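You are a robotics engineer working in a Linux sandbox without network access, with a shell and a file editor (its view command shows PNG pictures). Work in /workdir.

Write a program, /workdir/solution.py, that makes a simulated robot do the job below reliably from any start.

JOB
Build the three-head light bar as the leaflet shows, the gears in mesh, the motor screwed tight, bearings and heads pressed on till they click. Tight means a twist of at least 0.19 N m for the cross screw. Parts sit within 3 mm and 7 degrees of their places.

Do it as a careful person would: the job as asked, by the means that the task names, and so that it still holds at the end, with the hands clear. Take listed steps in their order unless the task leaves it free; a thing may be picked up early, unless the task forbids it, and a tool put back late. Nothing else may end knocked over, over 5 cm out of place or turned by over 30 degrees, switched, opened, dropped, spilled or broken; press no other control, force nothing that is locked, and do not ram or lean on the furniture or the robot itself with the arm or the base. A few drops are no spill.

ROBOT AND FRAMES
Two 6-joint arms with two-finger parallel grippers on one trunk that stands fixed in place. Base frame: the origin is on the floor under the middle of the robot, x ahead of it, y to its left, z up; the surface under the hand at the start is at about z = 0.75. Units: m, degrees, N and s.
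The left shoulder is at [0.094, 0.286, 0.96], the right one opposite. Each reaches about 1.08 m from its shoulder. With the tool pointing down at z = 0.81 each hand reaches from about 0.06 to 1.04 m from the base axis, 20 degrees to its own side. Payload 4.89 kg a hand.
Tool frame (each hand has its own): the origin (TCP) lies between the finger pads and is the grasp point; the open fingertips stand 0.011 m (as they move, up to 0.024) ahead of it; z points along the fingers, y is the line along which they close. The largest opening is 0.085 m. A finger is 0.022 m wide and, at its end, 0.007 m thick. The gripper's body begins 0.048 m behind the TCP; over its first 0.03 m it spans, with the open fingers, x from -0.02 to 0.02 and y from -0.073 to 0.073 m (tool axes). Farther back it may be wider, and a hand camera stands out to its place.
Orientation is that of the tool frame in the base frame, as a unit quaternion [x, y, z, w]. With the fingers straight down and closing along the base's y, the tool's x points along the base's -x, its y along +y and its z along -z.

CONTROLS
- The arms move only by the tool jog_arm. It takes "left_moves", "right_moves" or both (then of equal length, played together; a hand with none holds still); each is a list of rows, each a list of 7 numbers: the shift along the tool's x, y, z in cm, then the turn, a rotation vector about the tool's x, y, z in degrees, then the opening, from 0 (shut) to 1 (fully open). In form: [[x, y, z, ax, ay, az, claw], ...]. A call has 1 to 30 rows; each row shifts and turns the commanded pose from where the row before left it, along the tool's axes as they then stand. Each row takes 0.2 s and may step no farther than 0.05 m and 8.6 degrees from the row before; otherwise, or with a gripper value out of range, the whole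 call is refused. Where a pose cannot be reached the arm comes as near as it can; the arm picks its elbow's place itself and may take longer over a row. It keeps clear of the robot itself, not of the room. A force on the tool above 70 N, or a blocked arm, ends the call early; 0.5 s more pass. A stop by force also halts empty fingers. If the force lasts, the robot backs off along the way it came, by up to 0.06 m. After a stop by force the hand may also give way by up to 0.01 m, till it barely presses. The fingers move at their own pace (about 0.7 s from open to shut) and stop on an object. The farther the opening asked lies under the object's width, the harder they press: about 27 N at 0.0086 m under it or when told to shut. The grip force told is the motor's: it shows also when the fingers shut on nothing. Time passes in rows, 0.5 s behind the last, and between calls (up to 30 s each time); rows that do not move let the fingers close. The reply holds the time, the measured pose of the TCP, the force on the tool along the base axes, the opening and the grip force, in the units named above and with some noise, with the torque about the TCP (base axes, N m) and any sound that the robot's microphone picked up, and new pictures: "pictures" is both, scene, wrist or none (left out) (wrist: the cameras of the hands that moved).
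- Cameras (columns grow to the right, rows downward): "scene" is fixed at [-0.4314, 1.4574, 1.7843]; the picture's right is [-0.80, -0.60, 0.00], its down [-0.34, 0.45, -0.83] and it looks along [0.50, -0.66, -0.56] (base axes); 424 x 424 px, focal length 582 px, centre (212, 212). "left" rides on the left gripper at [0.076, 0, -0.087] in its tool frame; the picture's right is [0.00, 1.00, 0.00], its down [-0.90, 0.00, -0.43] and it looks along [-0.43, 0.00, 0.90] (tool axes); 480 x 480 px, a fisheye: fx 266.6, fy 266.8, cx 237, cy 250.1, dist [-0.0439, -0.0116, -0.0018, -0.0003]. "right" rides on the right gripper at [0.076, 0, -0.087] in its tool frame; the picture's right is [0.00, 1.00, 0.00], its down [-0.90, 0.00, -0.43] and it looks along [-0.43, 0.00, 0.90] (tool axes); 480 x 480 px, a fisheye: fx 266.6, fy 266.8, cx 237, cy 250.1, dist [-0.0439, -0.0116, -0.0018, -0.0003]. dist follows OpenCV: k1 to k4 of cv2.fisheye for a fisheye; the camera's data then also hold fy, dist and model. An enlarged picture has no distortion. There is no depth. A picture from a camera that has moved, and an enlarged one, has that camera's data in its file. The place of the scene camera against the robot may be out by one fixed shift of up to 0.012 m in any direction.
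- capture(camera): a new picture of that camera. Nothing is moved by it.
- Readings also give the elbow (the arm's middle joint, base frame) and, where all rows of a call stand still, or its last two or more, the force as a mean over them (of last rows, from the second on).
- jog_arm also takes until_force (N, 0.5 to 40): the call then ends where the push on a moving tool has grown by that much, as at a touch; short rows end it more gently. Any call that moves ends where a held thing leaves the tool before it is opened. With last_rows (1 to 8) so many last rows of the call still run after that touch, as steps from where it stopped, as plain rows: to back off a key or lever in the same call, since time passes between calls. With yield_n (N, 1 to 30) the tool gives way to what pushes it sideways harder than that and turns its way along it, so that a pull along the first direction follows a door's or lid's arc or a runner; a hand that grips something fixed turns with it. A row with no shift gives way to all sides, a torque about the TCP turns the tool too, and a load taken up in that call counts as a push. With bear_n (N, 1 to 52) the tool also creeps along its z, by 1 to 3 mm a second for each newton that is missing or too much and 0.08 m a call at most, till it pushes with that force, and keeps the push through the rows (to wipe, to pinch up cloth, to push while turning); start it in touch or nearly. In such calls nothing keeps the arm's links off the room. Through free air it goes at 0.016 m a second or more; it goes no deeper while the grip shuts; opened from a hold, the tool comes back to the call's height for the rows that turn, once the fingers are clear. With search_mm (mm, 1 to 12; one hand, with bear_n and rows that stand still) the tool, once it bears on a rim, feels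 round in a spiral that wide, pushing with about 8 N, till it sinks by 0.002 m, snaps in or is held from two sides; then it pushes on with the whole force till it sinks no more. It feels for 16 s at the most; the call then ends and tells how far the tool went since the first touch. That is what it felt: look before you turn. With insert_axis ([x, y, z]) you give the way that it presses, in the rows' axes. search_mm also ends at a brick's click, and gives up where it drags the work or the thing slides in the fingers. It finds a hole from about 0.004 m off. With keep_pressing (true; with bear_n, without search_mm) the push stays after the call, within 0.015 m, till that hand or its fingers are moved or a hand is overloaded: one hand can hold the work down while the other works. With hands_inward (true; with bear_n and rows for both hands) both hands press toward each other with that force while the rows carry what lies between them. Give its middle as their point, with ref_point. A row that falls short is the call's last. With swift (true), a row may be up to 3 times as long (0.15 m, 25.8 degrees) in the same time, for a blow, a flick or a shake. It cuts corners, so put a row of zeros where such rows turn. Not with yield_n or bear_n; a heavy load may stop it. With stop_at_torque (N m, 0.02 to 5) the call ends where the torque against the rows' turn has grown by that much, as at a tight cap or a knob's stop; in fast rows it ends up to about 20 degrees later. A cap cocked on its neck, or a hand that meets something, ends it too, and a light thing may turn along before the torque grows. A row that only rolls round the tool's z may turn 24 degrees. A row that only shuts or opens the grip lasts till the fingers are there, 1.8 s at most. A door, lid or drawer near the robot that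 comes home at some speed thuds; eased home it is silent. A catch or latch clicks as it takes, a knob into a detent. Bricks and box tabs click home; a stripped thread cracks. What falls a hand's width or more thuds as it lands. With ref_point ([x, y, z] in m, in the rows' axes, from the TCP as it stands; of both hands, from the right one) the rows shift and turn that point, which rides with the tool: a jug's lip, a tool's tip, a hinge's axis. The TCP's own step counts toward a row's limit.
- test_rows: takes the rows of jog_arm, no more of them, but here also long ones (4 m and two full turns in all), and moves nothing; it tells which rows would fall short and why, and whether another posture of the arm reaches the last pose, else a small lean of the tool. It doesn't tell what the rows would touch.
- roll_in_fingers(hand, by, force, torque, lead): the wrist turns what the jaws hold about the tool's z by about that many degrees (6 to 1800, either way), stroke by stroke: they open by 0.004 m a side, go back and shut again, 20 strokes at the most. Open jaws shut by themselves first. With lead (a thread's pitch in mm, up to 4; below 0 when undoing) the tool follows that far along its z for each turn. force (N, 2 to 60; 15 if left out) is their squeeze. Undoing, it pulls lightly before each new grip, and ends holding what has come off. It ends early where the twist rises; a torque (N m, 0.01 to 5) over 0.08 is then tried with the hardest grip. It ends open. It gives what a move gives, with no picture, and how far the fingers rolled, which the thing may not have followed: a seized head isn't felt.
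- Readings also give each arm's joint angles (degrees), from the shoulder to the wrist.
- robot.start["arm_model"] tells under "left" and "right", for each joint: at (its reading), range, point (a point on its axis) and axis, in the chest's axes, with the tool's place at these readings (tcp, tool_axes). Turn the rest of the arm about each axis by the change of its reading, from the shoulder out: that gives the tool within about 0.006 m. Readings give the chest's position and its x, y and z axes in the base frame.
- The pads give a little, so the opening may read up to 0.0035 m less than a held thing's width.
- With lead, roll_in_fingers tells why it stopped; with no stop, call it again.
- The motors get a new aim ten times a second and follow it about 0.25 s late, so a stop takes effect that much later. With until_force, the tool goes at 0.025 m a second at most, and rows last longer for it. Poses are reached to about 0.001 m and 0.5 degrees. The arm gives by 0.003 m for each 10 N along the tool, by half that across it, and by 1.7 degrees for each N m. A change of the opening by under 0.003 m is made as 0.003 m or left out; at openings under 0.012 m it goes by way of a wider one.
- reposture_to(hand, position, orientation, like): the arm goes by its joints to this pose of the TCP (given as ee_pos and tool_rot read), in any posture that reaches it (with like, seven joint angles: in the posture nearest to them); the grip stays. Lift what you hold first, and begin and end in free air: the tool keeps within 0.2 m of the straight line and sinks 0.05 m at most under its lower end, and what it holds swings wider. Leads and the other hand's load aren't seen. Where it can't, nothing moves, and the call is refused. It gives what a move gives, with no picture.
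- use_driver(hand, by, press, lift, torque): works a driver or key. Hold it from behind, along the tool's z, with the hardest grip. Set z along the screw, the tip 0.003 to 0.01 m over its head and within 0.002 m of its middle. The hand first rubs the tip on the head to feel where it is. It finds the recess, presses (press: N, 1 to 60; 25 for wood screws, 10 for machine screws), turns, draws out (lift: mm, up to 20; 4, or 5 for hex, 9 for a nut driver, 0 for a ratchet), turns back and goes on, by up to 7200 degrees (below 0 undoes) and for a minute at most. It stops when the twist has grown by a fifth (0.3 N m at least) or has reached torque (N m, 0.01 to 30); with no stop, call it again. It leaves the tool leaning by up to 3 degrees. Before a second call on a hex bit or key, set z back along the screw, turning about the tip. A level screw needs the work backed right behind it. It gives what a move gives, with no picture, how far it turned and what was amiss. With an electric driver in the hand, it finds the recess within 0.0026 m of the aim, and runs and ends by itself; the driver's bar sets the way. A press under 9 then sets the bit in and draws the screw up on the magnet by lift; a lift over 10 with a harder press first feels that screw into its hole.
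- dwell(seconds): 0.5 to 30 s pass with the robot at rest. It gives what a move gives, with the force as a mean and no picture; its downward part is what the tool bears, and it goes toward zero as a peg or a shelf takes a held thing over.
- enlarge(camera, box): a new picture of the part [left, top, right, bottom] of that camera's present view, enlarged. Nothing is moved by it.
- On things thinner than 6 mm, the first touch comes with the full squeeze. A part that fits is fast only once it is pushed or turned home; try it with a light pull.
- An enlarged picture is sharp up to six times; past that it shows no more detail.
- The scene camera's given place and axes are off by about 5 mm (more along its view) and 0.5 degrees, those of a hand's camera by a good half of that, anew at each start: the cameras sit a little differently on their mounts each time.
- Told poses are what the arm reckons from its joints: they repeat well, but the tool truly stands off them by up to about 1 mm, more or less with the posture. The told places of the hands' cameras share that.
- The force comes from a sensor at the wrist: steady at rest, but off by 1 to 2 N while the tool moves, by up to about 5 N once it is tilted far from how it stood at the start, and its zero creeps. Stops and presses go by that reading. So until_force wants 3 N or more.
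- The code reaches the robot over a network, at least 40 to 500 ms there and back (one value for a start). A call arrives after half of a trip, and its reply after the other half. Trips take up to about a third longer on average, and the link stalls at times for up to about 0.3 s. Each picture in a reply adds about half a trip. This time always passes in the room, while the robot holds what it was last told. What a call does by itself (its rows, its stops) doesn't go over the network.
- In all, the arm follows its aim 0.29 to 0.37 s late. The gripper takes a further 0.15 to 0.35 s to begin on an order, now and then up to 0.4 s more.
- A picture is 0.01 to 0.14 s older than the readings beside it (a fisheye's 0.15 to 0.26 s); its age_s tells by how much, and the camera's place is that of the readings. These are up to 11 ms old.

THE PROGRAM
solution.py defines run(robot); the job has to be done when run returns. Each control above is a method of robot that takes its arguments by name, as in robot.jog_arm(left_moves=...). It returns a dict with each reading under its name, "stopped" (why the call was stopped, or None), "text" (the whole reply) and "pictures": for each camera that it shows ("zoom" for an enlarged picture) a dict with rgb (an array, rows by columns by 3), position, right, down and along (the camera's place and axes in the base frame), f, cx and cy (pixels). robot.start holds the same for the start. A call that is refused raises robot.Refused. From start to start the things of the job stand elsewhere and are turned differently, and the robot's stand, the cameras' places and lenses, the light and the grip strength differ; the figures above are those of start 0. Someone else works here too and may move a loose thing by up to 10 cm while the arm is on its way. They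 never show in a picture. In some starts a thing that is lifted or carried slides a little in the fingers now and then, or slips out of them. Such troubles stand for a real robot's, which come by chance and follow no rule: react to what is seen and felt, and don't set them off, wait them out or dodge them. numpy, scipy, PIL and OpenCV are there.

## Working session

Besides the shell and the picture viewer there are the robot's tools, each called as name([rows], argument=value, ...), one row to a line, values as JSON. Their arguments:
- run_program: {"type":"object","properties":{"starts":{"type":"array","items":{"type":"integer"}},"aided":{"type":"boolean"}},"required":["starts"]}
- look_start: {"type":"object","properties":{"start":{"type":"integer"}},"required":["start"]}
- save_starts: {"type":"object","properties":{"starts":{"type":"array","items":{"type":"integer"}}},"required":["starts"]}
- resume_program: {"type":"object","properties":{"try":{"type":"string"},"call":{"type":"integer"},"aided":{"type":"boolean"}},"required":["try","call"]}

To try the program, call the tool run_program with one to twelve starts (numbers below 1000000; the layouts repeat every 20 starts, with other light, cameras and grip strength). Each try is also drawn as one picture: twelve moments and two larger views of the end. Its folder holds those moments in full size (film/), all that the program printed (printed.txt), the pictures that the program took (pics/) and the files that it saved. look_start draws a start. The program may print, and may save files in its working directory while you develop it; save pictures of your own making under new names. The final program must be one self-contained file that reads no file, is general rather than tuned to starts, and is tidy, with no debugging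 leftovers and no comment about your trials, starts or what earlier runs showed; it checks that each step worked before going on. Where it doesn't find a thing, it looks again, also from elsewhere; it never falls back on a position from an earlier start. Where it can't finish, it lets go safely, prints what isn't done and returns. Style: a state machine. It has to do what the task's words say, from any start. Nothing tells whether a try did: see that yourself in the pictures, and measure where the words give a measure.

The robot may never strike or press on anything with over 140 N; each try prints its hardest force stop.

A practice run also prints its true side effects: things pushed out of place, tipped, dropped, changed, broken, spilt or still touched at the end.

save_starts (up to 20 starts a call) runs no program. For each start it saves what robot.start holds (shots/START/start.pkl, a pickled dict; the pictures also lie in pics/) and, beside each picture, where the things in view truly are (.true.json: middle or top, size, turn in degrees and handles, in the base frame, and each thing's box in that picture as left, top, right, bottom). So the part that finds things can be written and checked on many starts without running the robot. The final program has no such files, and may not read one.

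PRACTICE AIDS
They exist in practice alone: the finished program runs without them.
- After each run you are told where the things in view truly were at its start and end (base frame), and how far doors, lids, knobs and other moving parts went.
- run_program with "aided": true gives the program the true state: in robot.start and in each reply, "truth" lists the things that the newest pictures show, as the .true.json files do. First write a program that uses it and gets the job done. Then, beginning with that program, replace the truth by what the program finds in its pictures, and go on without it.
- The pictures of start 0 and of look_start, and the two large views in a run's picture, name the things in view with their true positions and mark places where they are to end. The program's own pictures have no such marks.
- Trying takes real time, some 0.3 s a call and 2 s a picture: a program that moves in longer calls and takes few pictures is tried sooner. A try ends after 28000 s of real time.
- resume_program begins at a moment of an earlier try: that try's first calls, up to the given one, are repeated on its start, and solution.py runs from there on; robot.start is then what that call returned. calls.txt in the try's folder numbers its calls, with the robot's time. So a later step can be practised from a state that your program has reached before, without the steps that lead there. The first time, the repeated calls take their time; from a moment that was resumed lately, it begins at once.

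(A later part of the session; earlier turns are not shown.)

View /workdir/runs/023_start28/film.png

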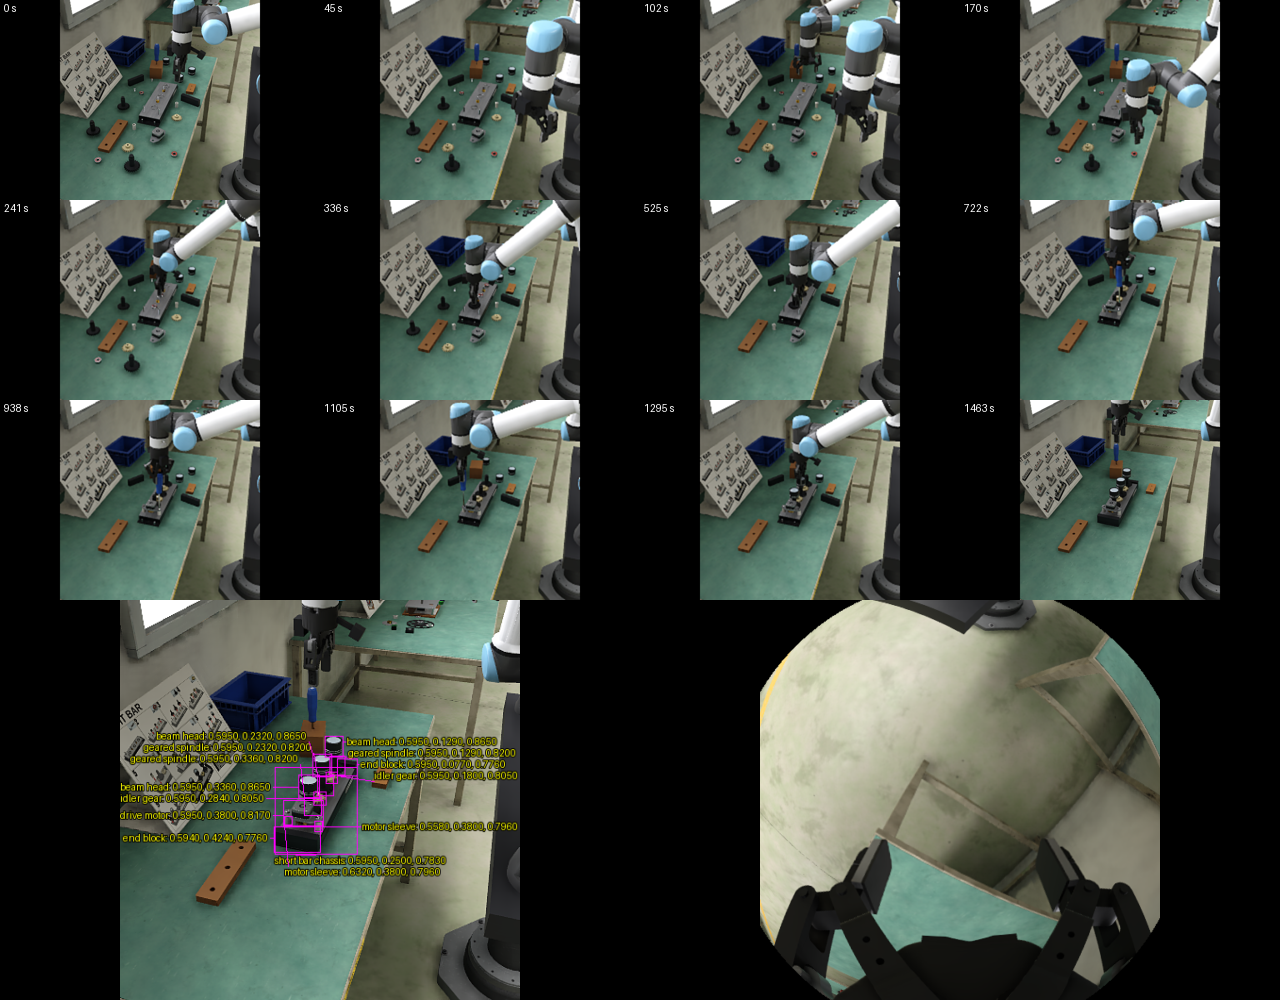

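```bash
cd /workdir && wc -l src/* && cat build.sh
```

```text
  159 src/10_geometry.py
  153 src/20_shapes.py
  176 src/30_fit.py
  309 src/40_survey.py
  213 src/50_arm.py
  307 src/60_plan.py
  616 src/70_job.py
 1933 total
#!/bin/bash
# build.sh final | dev ['python lines'] | resume statefile ['python lines']
cd /workdir
cat src/[1-8]*.py > solution.py
[ "$1" = final ] && exit
cat devlog.py >> solution.py
if [ "$1" = resume ]; then python3 - "$2" >> solution.py <<'PY'
import sys,zlib,base64,os
f=sys.argv[1]; _,n,name=os.path.basename(f)[:-4].split('_',2)
print('RESUME=',(int(n),name,base64.b64encode(zlib.compress(open(f,'rb').read(),9)).decode()))
PY
shift; fi
echo "$2" >> solution.py; python3 -m py_compile solution.py; wc -c solution.py
```

```bash
cd /workdir && cat src/70_job.py | sed -n 1,420p
```

```text
# ---------------------------------------------------------------------------------------------
# Close looks
# ---------------------------------------------------------------------------------------------

GOOD_MATCH, FAIR_MATCH = 0.45, 0.3


def spin_range(kind):
    return 4 if kind.period else 0.01


def slide_and_spin(views, kind, frame, ranges):
    """Finds a thing roughly near a frame; a gear's teeth may stand anyhow."""
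    spins = np.unique(np.arange(-4, 4) / 8 * (kind.period if kind.period < 90 else 20))
    return best_slide(views, kind.shape, [frame @ pose(yaw=spin) for spin in spins], ranges)


def locate(view, kind, frame):
    """Fits a thing that stands or lies at about that frame."""
    if kind is driver and tilt_of(frame) < 35:
        lean = (slide([view], DRIVER, frame, 8 * MM * LEVEL)[1] - frame)[:3, 3] / 0.11
        frame = nudged(frame, np.r_[0, 0, 0, np.cross(UP, lean)], 0.04 * UP)
        return fit_driver(view, frame, (1, 1, 0.5), (2, 2), 0.04 * UP)
    if tilt_of(frame) < 5:
        frame = slide_and_spin([view], kind, frame, 8 * MM * LEVEL)
        return fit_pose([view], kind.shape, frame, (3, 3, 0.3), (0.01, 0.01, spin_range(kind)))
    return fit_pose([view], kind.shape, slide([view], kind.shape, frame, 6 * MM * LEVEL)[1], (2, 2, 0.3), (1, 1, 4))


def right_way_up(view, frame):
    """An end block's frame, turned over if need be: the face that shows two holes is its underside."""
    upper = BLOCK.height if frame[2, 2] > 0 else 0
    spots = carry(frame, [(x * MM, 0, upper) for x in (-30, 30, -21, 21)])
    light = sample(view.smooth(2.0), view.project(spots)).sum(1)
    if abs(frame[2, 2]) > 0.9 and (light[:2] < 0.5 * light[2:]).all() == (frame[2, 2] > 0):
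        return frame @ pose(BLOCK.height * UP, roll=180)
    return frame


def find_fallen(views, kind, suspect):
    """Tries a kind in each of its rests and at every yaw near the suspect."""
    spot, span, fits = np.r_[suspect.middle[:2], suspect.floor], 0.5 * suspect.shape.radius + 6 * MM, []
    for pitch, roll in ((0, 0), *kind.rests):
        yaws = range(0, 360, 10) if kind.period == 180 or pitch % 180 or roll else [0]
        frames = [lying(kind.shape, spot, pose(yaw=yaw, pitch=pitch, roll=roll)) for yaw in yaws]
        guesses = [slide(views, kind.shape, frame, span * LEVEL) for frame in frames]
        for _, frame in sorted(guesses, key=lambda guess: -guess[0])[:4]:
            frames = [nudged(frame, np.radians([0, 0, 0, 0, 0, turn]), kind.shape.middle) for turn in range(-4, 5, 2)]
            frame = best_slide(views, kind.shape, frames, 4 * MM * LEVEL)
            frame = slide_and_spin(views, kind, frame, 3 * MM * LEVEL) if 0 < kind.period < 90 else frame
            fits.append(fit_pose(views, kind.shape, frame, (2, 2, 1), (3, 3, 8), reach=3 * MM))
    return best_fit(fits)


def find_near_place(views, kind, site):
    """Fits a part that has come to stand on the chassis at or over its place."""
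    frame = slide_and_spin(views, kind, shifted(site, 0.01 * UP), np.diag([9, 9, 13]) * MM)
    return fit_pose(views, kind.shape, frame, (2, 2, 2), (6, 6, spin_range(kind)), reach=4 * MM)


def fit_with_mount(views, thing):
    """Fits a thing together with the error of the camera's mount, which all the views share."""
    cameras = [view.frame for view in views]

    def arrange(step):
        return nudged(thing.frame, step[:6]), [camera @ nudged(np.eye(4), step[6:]) for camera in cameras]

    spread = np.array([8, 8, 0.4, 0.2, 0.2, 20, 3, 3, 3, 8, 8, 8]) * MM
    fit = fit_edges(views, thing.shape, arrange, spread, np.geomspace(9 * MM, 0.4 * MM, 8))
    return fit, nudged(np.eye(4), fit.step[6:])


def shows(views, thing):
    """Whether the views show the thing where it should be."""
    fit = fit_pose(views, thing.shape, thing.frame, (1, 1, 0.5), (0.5, 0.5, spin_range(thing.kind)))
    return fit.match > 0.35 and differ(fit.frame, thing.frame, 0) < 3 * MM


def fit_driver(view, frame, shift_mm, turn_deg, pivot):
    """Fits the driver's handle, whose flats may face any way."""
    return best_fit(fit_pose([view], DRIVER, frame @ pose(yaw=spin), shift_mm, (*turn_deg, 8), 6 * MM, pivot)
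                    for spin in (0, -20, 20))


def look_at_load(arm):
    """Measures how the thing sits in the fingers: as it was taken, or slid and swung between them."""
    kind, held = arm.load.kind, arm.held
    view = arm.close_view(carry(arm.frame @ held, kind.shape.corners), 0.012)
    view.frame = inverse(arm.frame) @ view.frame
    up = arm.frame[2, :3]
    slid = slide([view], kind.shape, shifted(held, -3 * MM * up), [12 * MM * up, (0.5 * MM, 0, 0)])[1]
    if kind is driver:
        fit, loose = (fit_driver(view, frame, (1, 0.7, 2), (1, 3), inverse(held)[:3, 3]) for frame in (held, slid))
    else:
        fit = fit_pose([view], kind.shape, held, (1, 1, 0.3), (0.3, 0.3, spin_range(kind)))
        loose = fit_pose([view], kind.shape, slid, (0.7, 0.7, 2), (1, 2, spin_range(kind)))
    if loose.match > fit.match + 0.12:
        fit = loose
    if fit.match < FAIR_MATCH:
        raise Trouble(f"the {kind.name} does not sit in the fingers as it should")
    arm.held = fit.frame


def look_at_support(arm, thing, point, margin):
    """Measures anew where the chassis or the stand is, most exactly at a point of it."""
    view = arm.close_view(carry(thing.frame, point), margin)
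    if arm.load:
        view = view.without(arm.load.shape.at(arm.frame @ arm.held))
    fit = fit_pose([view], thing.shape, thing.frame, (1.5, 1.5, 0.7), (0.01, 0.01, 0.3), pivot=point)
    if fit.match < 0.65:
        frame = slide([view], thing.shape, thing.frame, 0.012 * LEVEL)[1]
        moved = fit_pose([view], thing.shape, frame, (3, 3, 0.5), (0.01, 0.01, 2), reach=4 * MM, pivot=point)
        fit = moved if moved.match > fit.match + 0.1 else fit
    if fit.match < GOOD_MATCH:
        raise Trouble(f"the {thing.kind.name} is not where it was")
    thing.frame = fit.frame


# ---------------------------------------------------------------------------------------------
# The job, as a state machine: each method does one state's work and returns the next state
# ---------------------------------------------------------------------------------------------

SETBACKS_PER_STEP = 12


class Job:
    def __init__(self, robot):
        self.robot = robot
        self.arms = [Arm(robot, side) for side in ("left", "right")]
        self.arm = self.arms[0]                     # the one now at work
        self.bench = Bench([View(arm.lens) for arm in self.arms])
        self.steps = leaflet_steps()                # those still to do
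        self.views = {}                             # of the last survey, by arm
        self.calibrated = False
        self.grasp = self.find_grasp = None         # the grip in use, and the function that chose it
        self.setbacks = 0                           # in this step
        self.retries = 0                            # with the thing now held
        self.near_place = False                     # whether a part may have been left at this step's place
        self.searched = False                       # for missing parts, since the last survey
        self.turned = 0                             # degrees, at this step's screw
        self.bit_offset = np.zeros(3)               # from where the driver's tip is seen to where it is felt

    @property
    def step(self):
        return self.steps[0]

    @property
    def handling(self):
        return HANDLING[self.step.kind]

    @property
    def site(self):
        return self.bench.work.frame @ self.step.place

    @property
    def end_site(self):
        """Where the part is once its step is done."""
        return shifted(self.site, (0 if self.handling.press else self.handling.proud) * MM * UP)

    @property
    def clicked(self):
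        return any(arm.clicks for arm in self.arms)

    def arms_near(self, frame):
        return sorted(self.arms, key=lambda arm: arm.range_to(frame))

    def run(self):
        state = State.SURVEY
        while state is not None:
            if self.setbacks > SETBACKS_PER_STEP and state is not State.RECOVER:
                state = State.GIVE_UP
            try:
                state = getattr(self, state.name.lower())()
            except Exception as trouble:        # a failed check, a refused call or a picture that makes no sense
                print(f"{state.name.lower()}: {trouble}")
                self.setbacks += 1
                state = State.RECOVER if self.setbacks < SETBACKS_PER_STEP + 4 else None
        print("Not done: " + ", ".join(step.text for step in self.steps) if self.steps else "The light bar is built.")

    def step_done(self, remark=""):
        print("done:", self.steps.pop(0).text, remark)
        self.setbacks = self.retries = self.turned = 0
        self.near_place = self.searched = False
        for arm in self.arms:
            arm.clicks = 0
        return State.CHOOSE if self.steps else State.REVIEW

    def part_done(self):
        self.bench.build_in(self.step.kind, self.step.place)
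        return self.step_done("(it clicked)" if self.clicked else "")

    # -- moving about

    def travel(self, goal):
        self.arm.follow(route(self.bench, self.arm, goal), rest=3)

    def use(self, arm):
        """Takes an arm into use; the other is turned away to its own side."""
        for other in self.arms:
            outward = pose(yaw=55 * np.sign(other.base[1]))
            parked = shifted(outward, other.base + carry(outward, (0.4, 0, 0.1)))
            if other is not arm and apart(other.frame, parked) > 0.03:
                self.arm = other
                self.travel(parked)
        self.arm = arm or self.arm

    def let_go(self, rise):
        arm = self.arm
        arm.load = None
        arm.set_opening(self.grasp.width + 0.01)
        arm.follow([arm.aim @ pose(rise * UP)], stride=0.02, rest=3)

    # -- getting to know the bench

    def survey(self):
        """Looks down on the bench from a grid of places, which moves with each setback."""
        bench, shift = self.bench, 0.025 * ((self.setbacks + 1) % 3 - 1)
        middle = (bench.low[1] + bench.high[1]) / 2
        for arm in sorted(self.arms, key=lambda arm: (bool(arm.load), arm is not self.arm)):
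            self.use(arm)
            arm.opening, height = (0, 0.41) if arm.load else (WIDEST, 0.255)
            self.views[arm] = []
            for row, out in enumerate((0.1, 0.3, 0.5)):
                for ahead in (0.06, 0.24, 0.42)[::(-1) ** row]:
                    spot = np.array([bench.low[0] + ahead - abs(shift), middle + out * np.sign(arm.base[1]) + shift])
                    spot = spot - CAMERA_AT[:2] - arm.base[:2]
                    frame = pose((*arm.base[:2] + unit(spot) * np.clip(length(spot), 0.3, 0.83), BENCH_Z + height))
                    if arm.posture(frame):
                        self.travel(frame)
                        self.views[arm].append(arm.wide_view())
        bench.recognise(sum(self.views.values(), []))
        self.searched = False
        return State.CHOOSE if self.calibrated else State.CALIBRATE

    def calibrate(self):
        """Finds how each camera sits on its hand, by looking at the chassis with the hand turned three ways."""
        work = self.bench.work
        nearer, farther = self.arms_near(work.frame)
        for arm in (farther, nearer):
            self.use(arm)
            end = min((work.frame @ pose((x, 0, 0)) for x in (-0.125, 0.125)), key=arm.range_to)
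            views = []
            for spot, turn in ((end, -105), (end, 0), (end, 105), (work.frame, 50)):
                frame = pose((*spot[:2, 3], work.top + 0.06), arm.bearing_to(spot) + turn)
                if arm.clearance(frame, WIDEST, self.bench.obstacles()) > 0.015:
                    self.travel(frame)
                    views.append(arm.close_view(spot[:3, 3] + 0.035 * UP - 0.02 * frame[:3, 0], 0.08))
            fit, correction = fit_with_mount(views, work)
            if len(views) >= 3 and fit.match > 0.55:
                arm.mount_error, work.frame = arm.mount_error @ correction, fit.frame
                for view in self.views[arm]:
                    view.frame = view.frame @ correction
            elif arm is nearer:
                raise Trouble("the chassis does not look as it should")
        self.calibrated = True
        self.bench.recognise(sum(self.views.values(), []))
        return State.CHOOSE

    def look_round(self, thing, reach=None):
        """Close views of a thing from three sides, with the other known things left out."""
        obstacles, choices = self.bench.obstacles(), []
        for arm, height in itertools.product(self.arms_near(thing.frame), (0.1, 0.14, 0.18, 0.22)):
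            spot = pose((*thing.middle[:2], max(BENCH_Z + height, thing.top + 0.06)))
            frames = [spot @ pose(yaw=arm.heading_to(spot) + turn) @ pose((-0.02, 0, 0)) for turn in (-120, 0, 120)]
            choices.append((arm, [frame for frame in frames if arm.clearance(frame, WIDEST, obstacles) > 0.015]))
        arm, frames = max(choices, key=lambda choice: len(choice[1]))
        self.use(arm)
        arm.opening, views = WIDEST, []
        known = [solid for other in self.bench.loose if other.kind is not unknown for solid in other.solids]
        for frame in frames:
            self.travel(frame)
            views.append(arm.close_view(thing.middle, (reach or thing.shape.reach) + 0.018).without(known))
        return views

    def search(self):
        """Looks at the unknown things and then along the chassis' plate, till a missing part is found."""
        bench, kind = self.bench, self.step.kind
        self.searched = True
        suspects = sorted(bench.all(unknown), key=lambda thing: abs(np.log(thing.shape.reach / kind.shape.reach)))[:4]
        patches = [Thing(unknown, bench.work.frame @ pose((x, 0, PLATE_Z)), Shape([turned((110, 0), (110, 1))]))
                   for x in (-0.11, 0, 0.11)]
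        for suspect in suspects + sorted(patches, key=lambda patch: apart(patch.frame, self.site)):
            views = self.look_round(suspect, min(max(suspect.shape.reach, kind.shape.reach), 0.06))
            views = [view.without([solid for solid in bench.work.solids if solid[:, 2].max() > suspect.floor + 5 * MM])
                     for view in views]
            if views and (fit := find_fallen(views, kind, suspect)).match > GOOD_MATCH:
                found = Thing(kind, fit.frame)
                bench.loose = [found] + [thing for thing in bench.loose if thing is not suspect and (
                    thing.kind is not unknown or length(thing.middle - found.middle) > kind.shape.reach)]
                break
        return State.CHOOSE

    def inspect(self):
        """Sees whether a part that was lost at its place is there: built in, or to be taken up again."""
        kind = self.step.kind
        self.near_place = False
        views = self.look_round(Thing(kind, shifted(self.site, 0.01 * UP)))
        if not views or (fit := find_near_place(views, kind, self.site)).match < GOOD_MATCH:
            return State.CHOOSE
        if differ(fit.frame, self.end_site, 0) < 2 * MM and (self.clicked or kind not in (bearing, head)):
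            return self.part_done()
        self.bench.loose.append(Thing(kind, fit.frame))
        return State.CHOOSE

    # -- taking a thing

    def choose(self):
        """Picks the thing for the next step, a fallen one first, and a grip: one to build with, else one
        to move or right it with."""
        bench, kind = self.bench, self.step.kind
        if self.arm.load:
            return self.step.state if self.grasp.rest is None else State.STOW
        if self.near_place:
            return State.INSPECT
        if bench.missing(kind) > 0 and not self.searched:
            return State.SEARCH
        things = [thing for thing in bench.all(kind) if thing.fallen] or bench.all(kind)
        if not things:
            raise Trouble(f"no {kind.name} is in sight")
        things.sort(key=lambda thing: apart(thing.frame, self.site))
        for self.find_grasp in (final_grasp, passing_grasp, tipping_grasp, shifting_grasp):
            arms = [arm for arm in self.arms if self.find_grasp is not final_grasp or can_build(bench, arm, self.step)]
            grasps = [grasp for arm in arms for thing in things if (grasp := self.find_grasp(bench, arm, thing))]
            if grasps:
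                self.grasp = max(grasps, key=lambda grasp: grasp.merit - 4 * grasp.arm.range_to(
                    self.site if grasp.rest is None else grasp.frame))
                return State.FETCH
        raise Trouble(f"the hands cannot get at the {kind.name}")

    def fetch(self):
        bench, arm, thing = self.bench, self.grasp.arm, self.grasp.thing
        self.use(arm)
        arm.opening = min(self.grasp.width + 0.03, WIDEST)
        self.travel(look_pose(self.grasp.frame, thing))
        if self.setbacks == 0 and bench.strays(arm.wide_view(), thing.frame):
            raise Trouble(f"something has been moved near the {thing.kind.name}")
        view = arm.close_view(carry(thing.frame, thing.shape.corners), 0.014)
        fit = locate(view.without([solid for other in (bench.work, *bench.loose) for solid in other.solids
                                   if other is not thing and solid[:, 2].max() > thing.top]), thing.kind, thing.frame)
        if fit.match < (FAIR_MATCH if self.searched else GOOD_MATCH):
            if self.setbacks == 0:
                raise Trouble(f"the {thing.kind.name} is not where it was")
            self.setbacks += 1
            thing.kind = unknown
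            return State.SEARCH
        thing.frame = right_way_up(view, fit.frame) if thing.kind is block else fit.frame
        grasp = self.find_grasp(bench, arm, thing)
        if grasp is None:
            self.setbacks += 1
            return State.CHOOSE
        self.grasp = grasp
        if differ(arm.aim, look_pose(grasp.frame, thing)) > 0.05:
            self.travel(look_pose(grasp.frame, thing))
        arm.opening = grasp.width + 2 * grasp.slack
        nearest = carry(inverse(grasp.frame) @ thing.frame, thing.shape.corners)[:, 2].max()
        arm.settle(grasp.frame @ pose((nearest + finger_reach(arm.opening) + 6 * MM) * UP))
        if arm.feel(grasp.frame, 6):
            raise Trouble(f"the fingers met something beside the {thing.kind.name}")
        arm.set_opening(0)
        if abs(arm.width - grasp.width) > 4 * MM:
            raise Trouble(f"the fingers missed the {thing.kind.name}")
        bench.loose.remove(thing)
        arm.load, arm.held, self.retries = thing, inverse(arm.frame) @ thing.frame, 0
        arm.held[1, 3] = (inverse(grasp.frame) @ thing.frame)[1, 3]
        in_stand = thing.kind is driver and tilt_of(thing.frame) < 35
        arm.follow([shifted(arm.aim, 0.09 * thing.frame[:3, 2] if in_stand else 0.03 * UP)], stride=0.015)
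        if grasp.rest is None:
            return self.step.state
        return State.STOW if thing.kind is driver and tilt_of(grasp.rest) < 35 else State.SET_DOWN

    def set_down(self):
        """Puts the held thing on a free spot of the bench."""
        arm, thing = self.arm, self.arm.load
        rest = np.eye(4) if self.grasp.rest is None else self.grasp.rest
        goal = resting_pose(self.bench, arm, self.arms_near(self.site)[0] if tilt_of(rest) < 35 else arm, rest)
        self.travel(shifted(goal, 0.025 * UP))
        arm.feel(shifted(goal, -4 * MM * UP), 3.5)
        arm.follow([arm.frame])
        spot = np.r_[carry(arm.frame @ arm.held, thing.shape.middle)[:2], BENCH_Z]
        thing.frame = lying(thing.shape, spot, goal @ arm.held)
        self.bench.loose.append(thing)
        self.let_go(0.07)
        self.setbacks += 1
        return State.SURVEY if self.grasp.rest is None else State.CHOOSE

    # -- building it in

    def hover(self):
        """Holds the thing over its place and measures both."""
        arm = self.arm
        arm.held = arm.held @ inverse(placing_turn(self.bench, arm, self.step))
        self.travel(self.site @ pose(np.multiply(self.handling.hover, MM)) @ inverse(arm.held))
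        look_at_load(arm)
        look_at_support(arm, self.bench.work, self.step.place[:3, 3], 0.075)

    def align(self):
        self.hover()
        return State.SEAT

    def seat(self):
        """Lowers the part till it rests, and checks by its height that it went in."""
        arm, handling = self.arm, self.handling

        def too_high(by):
            return (arm.frame @ arm.held)[2, 3] - self.site[2, 3] > (handling.proud + by) * MM

        arm.settle(shifted(self.site @ inverse(arm.held), (handling.entry + 4) * MM * UP))
        if not arm.feel(shifted(arm.aim, -(handling.entry + 10) * MM * UP), 5):
            raise Trouble(f"the {self.step.kind.name} met nothing at its place")
        for force in (8, 12):
            if too_high(1.5):
                arm.bear(force)
        if too_high(2.6):
            look_at_load(arm)
        if too_high(2.6):
            arm.feel_round(8, 2.5)
        if too_high(2.6):
            raise Trouble(f"the {self.step.kind.name} does not go in")
```

```bash
cd /workdir && cat src/70_job.py | sed -n 420,620p
```

```text
            raise Trouble(f"the {self.step.kind.name} does not go in")
        arm.follow([arm.frame])
        if handling.press and not arm.clicks:
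            return State.PRESS
        self.let_go(0.06)
        return State.CHECK

    def press(self):
        """Presses on the part's top with the fingertips, ever harder, till it clicks or is home."""
        arm, handling, kind = self.arm, self.handling, self.step.kind
        home = self.site[2, 3] + kind.shape.height

        def tips_over_home():
            return height_of_hand(arm.frame, handling.press * MM) - home

        arm.load = None
        arm.set_opening(handling.width * MM + 8 * MM)
        arm.follow([shifted(arm.aim, ((handling.proud + 6) * MM - tips_over_home()) * UP)], stride=0.02)
        arm.set_opening(handling.press * MM)
        if not arm.feel(shifted(arm.aim, -(handling.proud + 11) * MM * UP), 4) or tips_over_home() < -3 * MM:
            raise Trouble(f"the {kind.name} is not at its place")
        for force in (20, 27, 34, 42):
            if not (arm.clicks or (kind is block and tips_over_home() < 1.2 * MM)):
                arm.bear(force)
        if not arm.clicks and tips_over_home() > 2 * MM:
            raise Trouble(f"the {kind.name} does not go home")
        arm.follow([shifted(arm.frame, 5 * MM * UP), shifted(arm.frame, 0.045 * UP)], stride=0.02)
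        arm.set_opening(handling.width * MM + 0.03)
        return State.CHECK

    def check(self):
        """Sees that the part stands at its place, if need be from other sides."""
        part = Thing(self.step.kind, self.end_site)
        view = self.arm.close_view(carry(part.frame, part.shape.corners), 0.014)
        if not (shows([view], part) or self.clicked or shows(self.look_round(part), part)):
            raise Trouble(f"the {part.kind.name} is not at its place")
        return self.part_done()

    # -- the screws

    @property
    def tip(self):
        """The driver's tip in the hand frame."""
        return carry(self.arm.held, DRIVER_TIP) + self.bit_offset

    @property
    def screw_top(self):
        """The middle of the screw's top when that is down."""
        return carry(self.site, SCREW.height * UP)

    def drive(self):
        """Runs a screw down stroke by stroke till the twist grows; the last turns are slow. A stroke that
        sinks tells where the tip truly is; after one that does not, the tip is set a little aside."""
        arm = self.arm
        self.hover()
        if tilt_of(arm.held) > 3 or differ(arm.held, inverse(self.handling.grip()), 0) > 0.018:
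            return State.STOW
        yaw = arm.heading_to(self.site) + STROKE / 2

        def at_screw(tip, height, turn=0):
            return pose(self.screw_top + height * UP, yaw + turn) @ pose(-tip)

        self.travel(at_screw(self.tip, 0.025))
        height = lowest = 3 * MM
        idle = 0
        while idle < 6:
            tip = self.tip + bool(idle) * MM * pose(yaw=90 + 90 * idle)[:3, 0]
            arm.settle(at_screw(tip, height + 7 * MM))
            arm.feel(at_screw(tip, height - 9 * MM), 4)
            self.turned += STROKE
            calls, rows = (1, 14) if self.turned < SCREW_RUN else (4, 28)
            angles = np.linspace(0, -STROKE / calls, rows)
            for _ in range(calls):
                if arm.roll(arm.aim, [0, *angles, angles[-1]], tip, bear_n=8, stop_at_torque=0.1):
                    return State.TIGHTEN
            engaged = arm.frame
            place = carry(engaged, tip) - self.screw_top
            if length(place[:2]) > 4 * MM or place[2] < -9 * MM:
                raise Trouble("the bit has slid off the screw")
            back = [3, 3, *np.linspace(3, STROKE, 14), STROKE, STROKE]
            arm.roll(at_screw(tip, place[2] + 7 * MM, -STROKE), back, tip)
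            arm.follow([arm.aim], rest=1)
            look_at_load(arm)
            miss = carry(inverse(engaged), self.screw_top) - self.tip
            height, idle = -miss[2], idle + 1
            if height < lowest - 0.1 * MM:
                self.bit_offset[:2] += 0.6 * miss[:2]
                lowest, idle = height, 0
        raise Trouble("the screw does not sink")

    def tighten(self):
        """Turns on by single degrees till the twist read at rest is enough, eases it off and draws the bit out."""
        arm = self.arm
        tip = self.tip
        for _ in range(25):
            if (twist := arm.twist(-1, tip, 10)) > TIGHT:
                break
        for _ in range(6):
            if arm.twist(1.5, tip, 5) < 0.03:
                break
        arm.twist(2, tip, 5)
        seated = arm.frame
        for wiggle in (2, -4, 6, -8, 8, -4):
            if not arm.feel(shifted(arm.frame, 0.02 * UP), 4):
                break
            arm.twist(wiggle, tip, 3)
        look_at_load(arm)
        if twist <= TIGHT:
            raise Trouble("the screw is not tight yet")
        if carry(seated, self.tip)[2] > self.screw_top[2] - 0.6 * MM:
            raise Trouble("the screw binds before it is down")
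        return self.step_done(f"({twist:.2f} N m)")

    def stow(self):
        """Puts the driver into its stand, turned as it was if the hand can."""
        arm, bench = self.arm, self.bench
        if not bench.all(stand):
            raise Trouble("the driver's stand is not in sight")
        holder, obstacles = bench.all(stand)[0], bench.obstacles()

        def over_hole(gap, turn):
            frame = pose(carry(holder.frame, (STAND.height + gap) * UP - DRIVER_TIP), yaw_of(arm.load.frame) + turn)
            return frame @ inverse(shifted(arm.held, self.bit_offset))

        def depth():
            return over_hole(0, turn)[2, 3] - arm.frame[2, 3]

        turn = min(range(-180, 180, 15), key=lambda turn: abs(turn) + 1000 * sum(
            not arm.posture(frame, 172) or arm.clearance(frame, arm.width + 0.01, obstacles) < 4 * MM
            for frame in (over_hole(0.03, turn), over_hole(-STAND.height, turn))))
        self.travel(over_hole(0.025, turn))
        look_at_load(arm)
        look_at_support(arm, holder, STAND.height * UP, 0.07)
        for poke in range(12):
            arm.settle(shifted(over_hole(5 * MM, turn), 3.5 * MM * np.sqrt(poke) * pose(yaw=137.5 * poke)[:3, 0]))
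            arm.feel(shifted(arm.aim, (depth() - STAND.height) * UP), 5)
            if 5 * MM < depth() < 0.03:         # the tip is in, but the shaft's shoulder rests on the rim
                arm.feel_round(5, 5)
            if depth() > 0.03:
                break
            arm.follow([shifted(arm.aim, (depth() + 5 * MM) * UP)], stride=0.01)
        else:
            raise Trouble("the driver does not go into its stand")
        arm.load.frame = over_hole(DRIVER_TIP[2] - STAND.height, turn) @ arm.held
        bench.loose.append(arm.load)
        self.let_go(0.075)
        if self.step.state is State.STOW:
            return self.step_done()
        self.setbacks += 1
        return State.CHOOSE

    # -- when something went wrong, and the end

    def recover(self):
        """Draws the hand back. What it still holds is tried again, then put down; else the bench is surveyed anew."""
        arm = self.arm
        arm.anchor()
        if arm.load and arm.width < 0.5 * self.grasp.width:
            arm.load = None
        if arm.load is None and arm.opening == 0:
            arm.set_opening(arm.width + 0.012)
        if arm.frame[2, 3] < BENCH_Z + 0.28:
            arm.follow([shifted(arm.aim, 0.04 * (UP if arm.load else arm.aim[:3, 2]))], stride=0.01, rest=2)
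        if not self.steps:
            return State.GIVE_UP
        if arm.load is None:
            self.near_place |= self.calibrated and self.step.kind is not driver and apart(arm.frame, self.site) < 0.06
            return State.SURVEY
        self.retries += 1
        if arm.load.kind is driver:
            return State.CHOOSE if self.retries % 3 else State.SURVEY
        return State.ALIGN if self.retries < 2 and self.grasp.rest is None else State.SET_DOWN

    def review(self):
        """Takes the hand well clear and sees from there that the topmost parts are still in their places."""
        arm, work = self.arm, self.bench.work
        arm.opening = WIDEST
        self.travel(pose(work.frame[:3, 3] + 0.36 * UP, wrap(yaw_of(work.frame) + 90, 180)))
        views = [arm.close_view(carry(work.frame, work.shape.corners), 0.01)]
        self.steps = [step for step in leaflet_steps()
                      if step.kind in (head, block) and not shows(views, Thing(step.kind, work.frame @ step.place))]
        return None

    def give_up(self):
        """Puts away what is still held, at the worst on whatever is under it, and takes the hands away."""
        for self.arm in [arm for arm in self.arms if arm.load]:
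            try:
                self.stow() if self.arm.load.kind is driver else self.set_down()
            except (Trouble, self.robot.Refused):
                self.arm.feel(shifted(self.arm.aim, (BENCH_Z - self.arm.aim[2, 3]) * UP), 4)
                self.let_go(0.07)
        self.use(None)
        return None


def run(robot):
    Job(robot).run()
```

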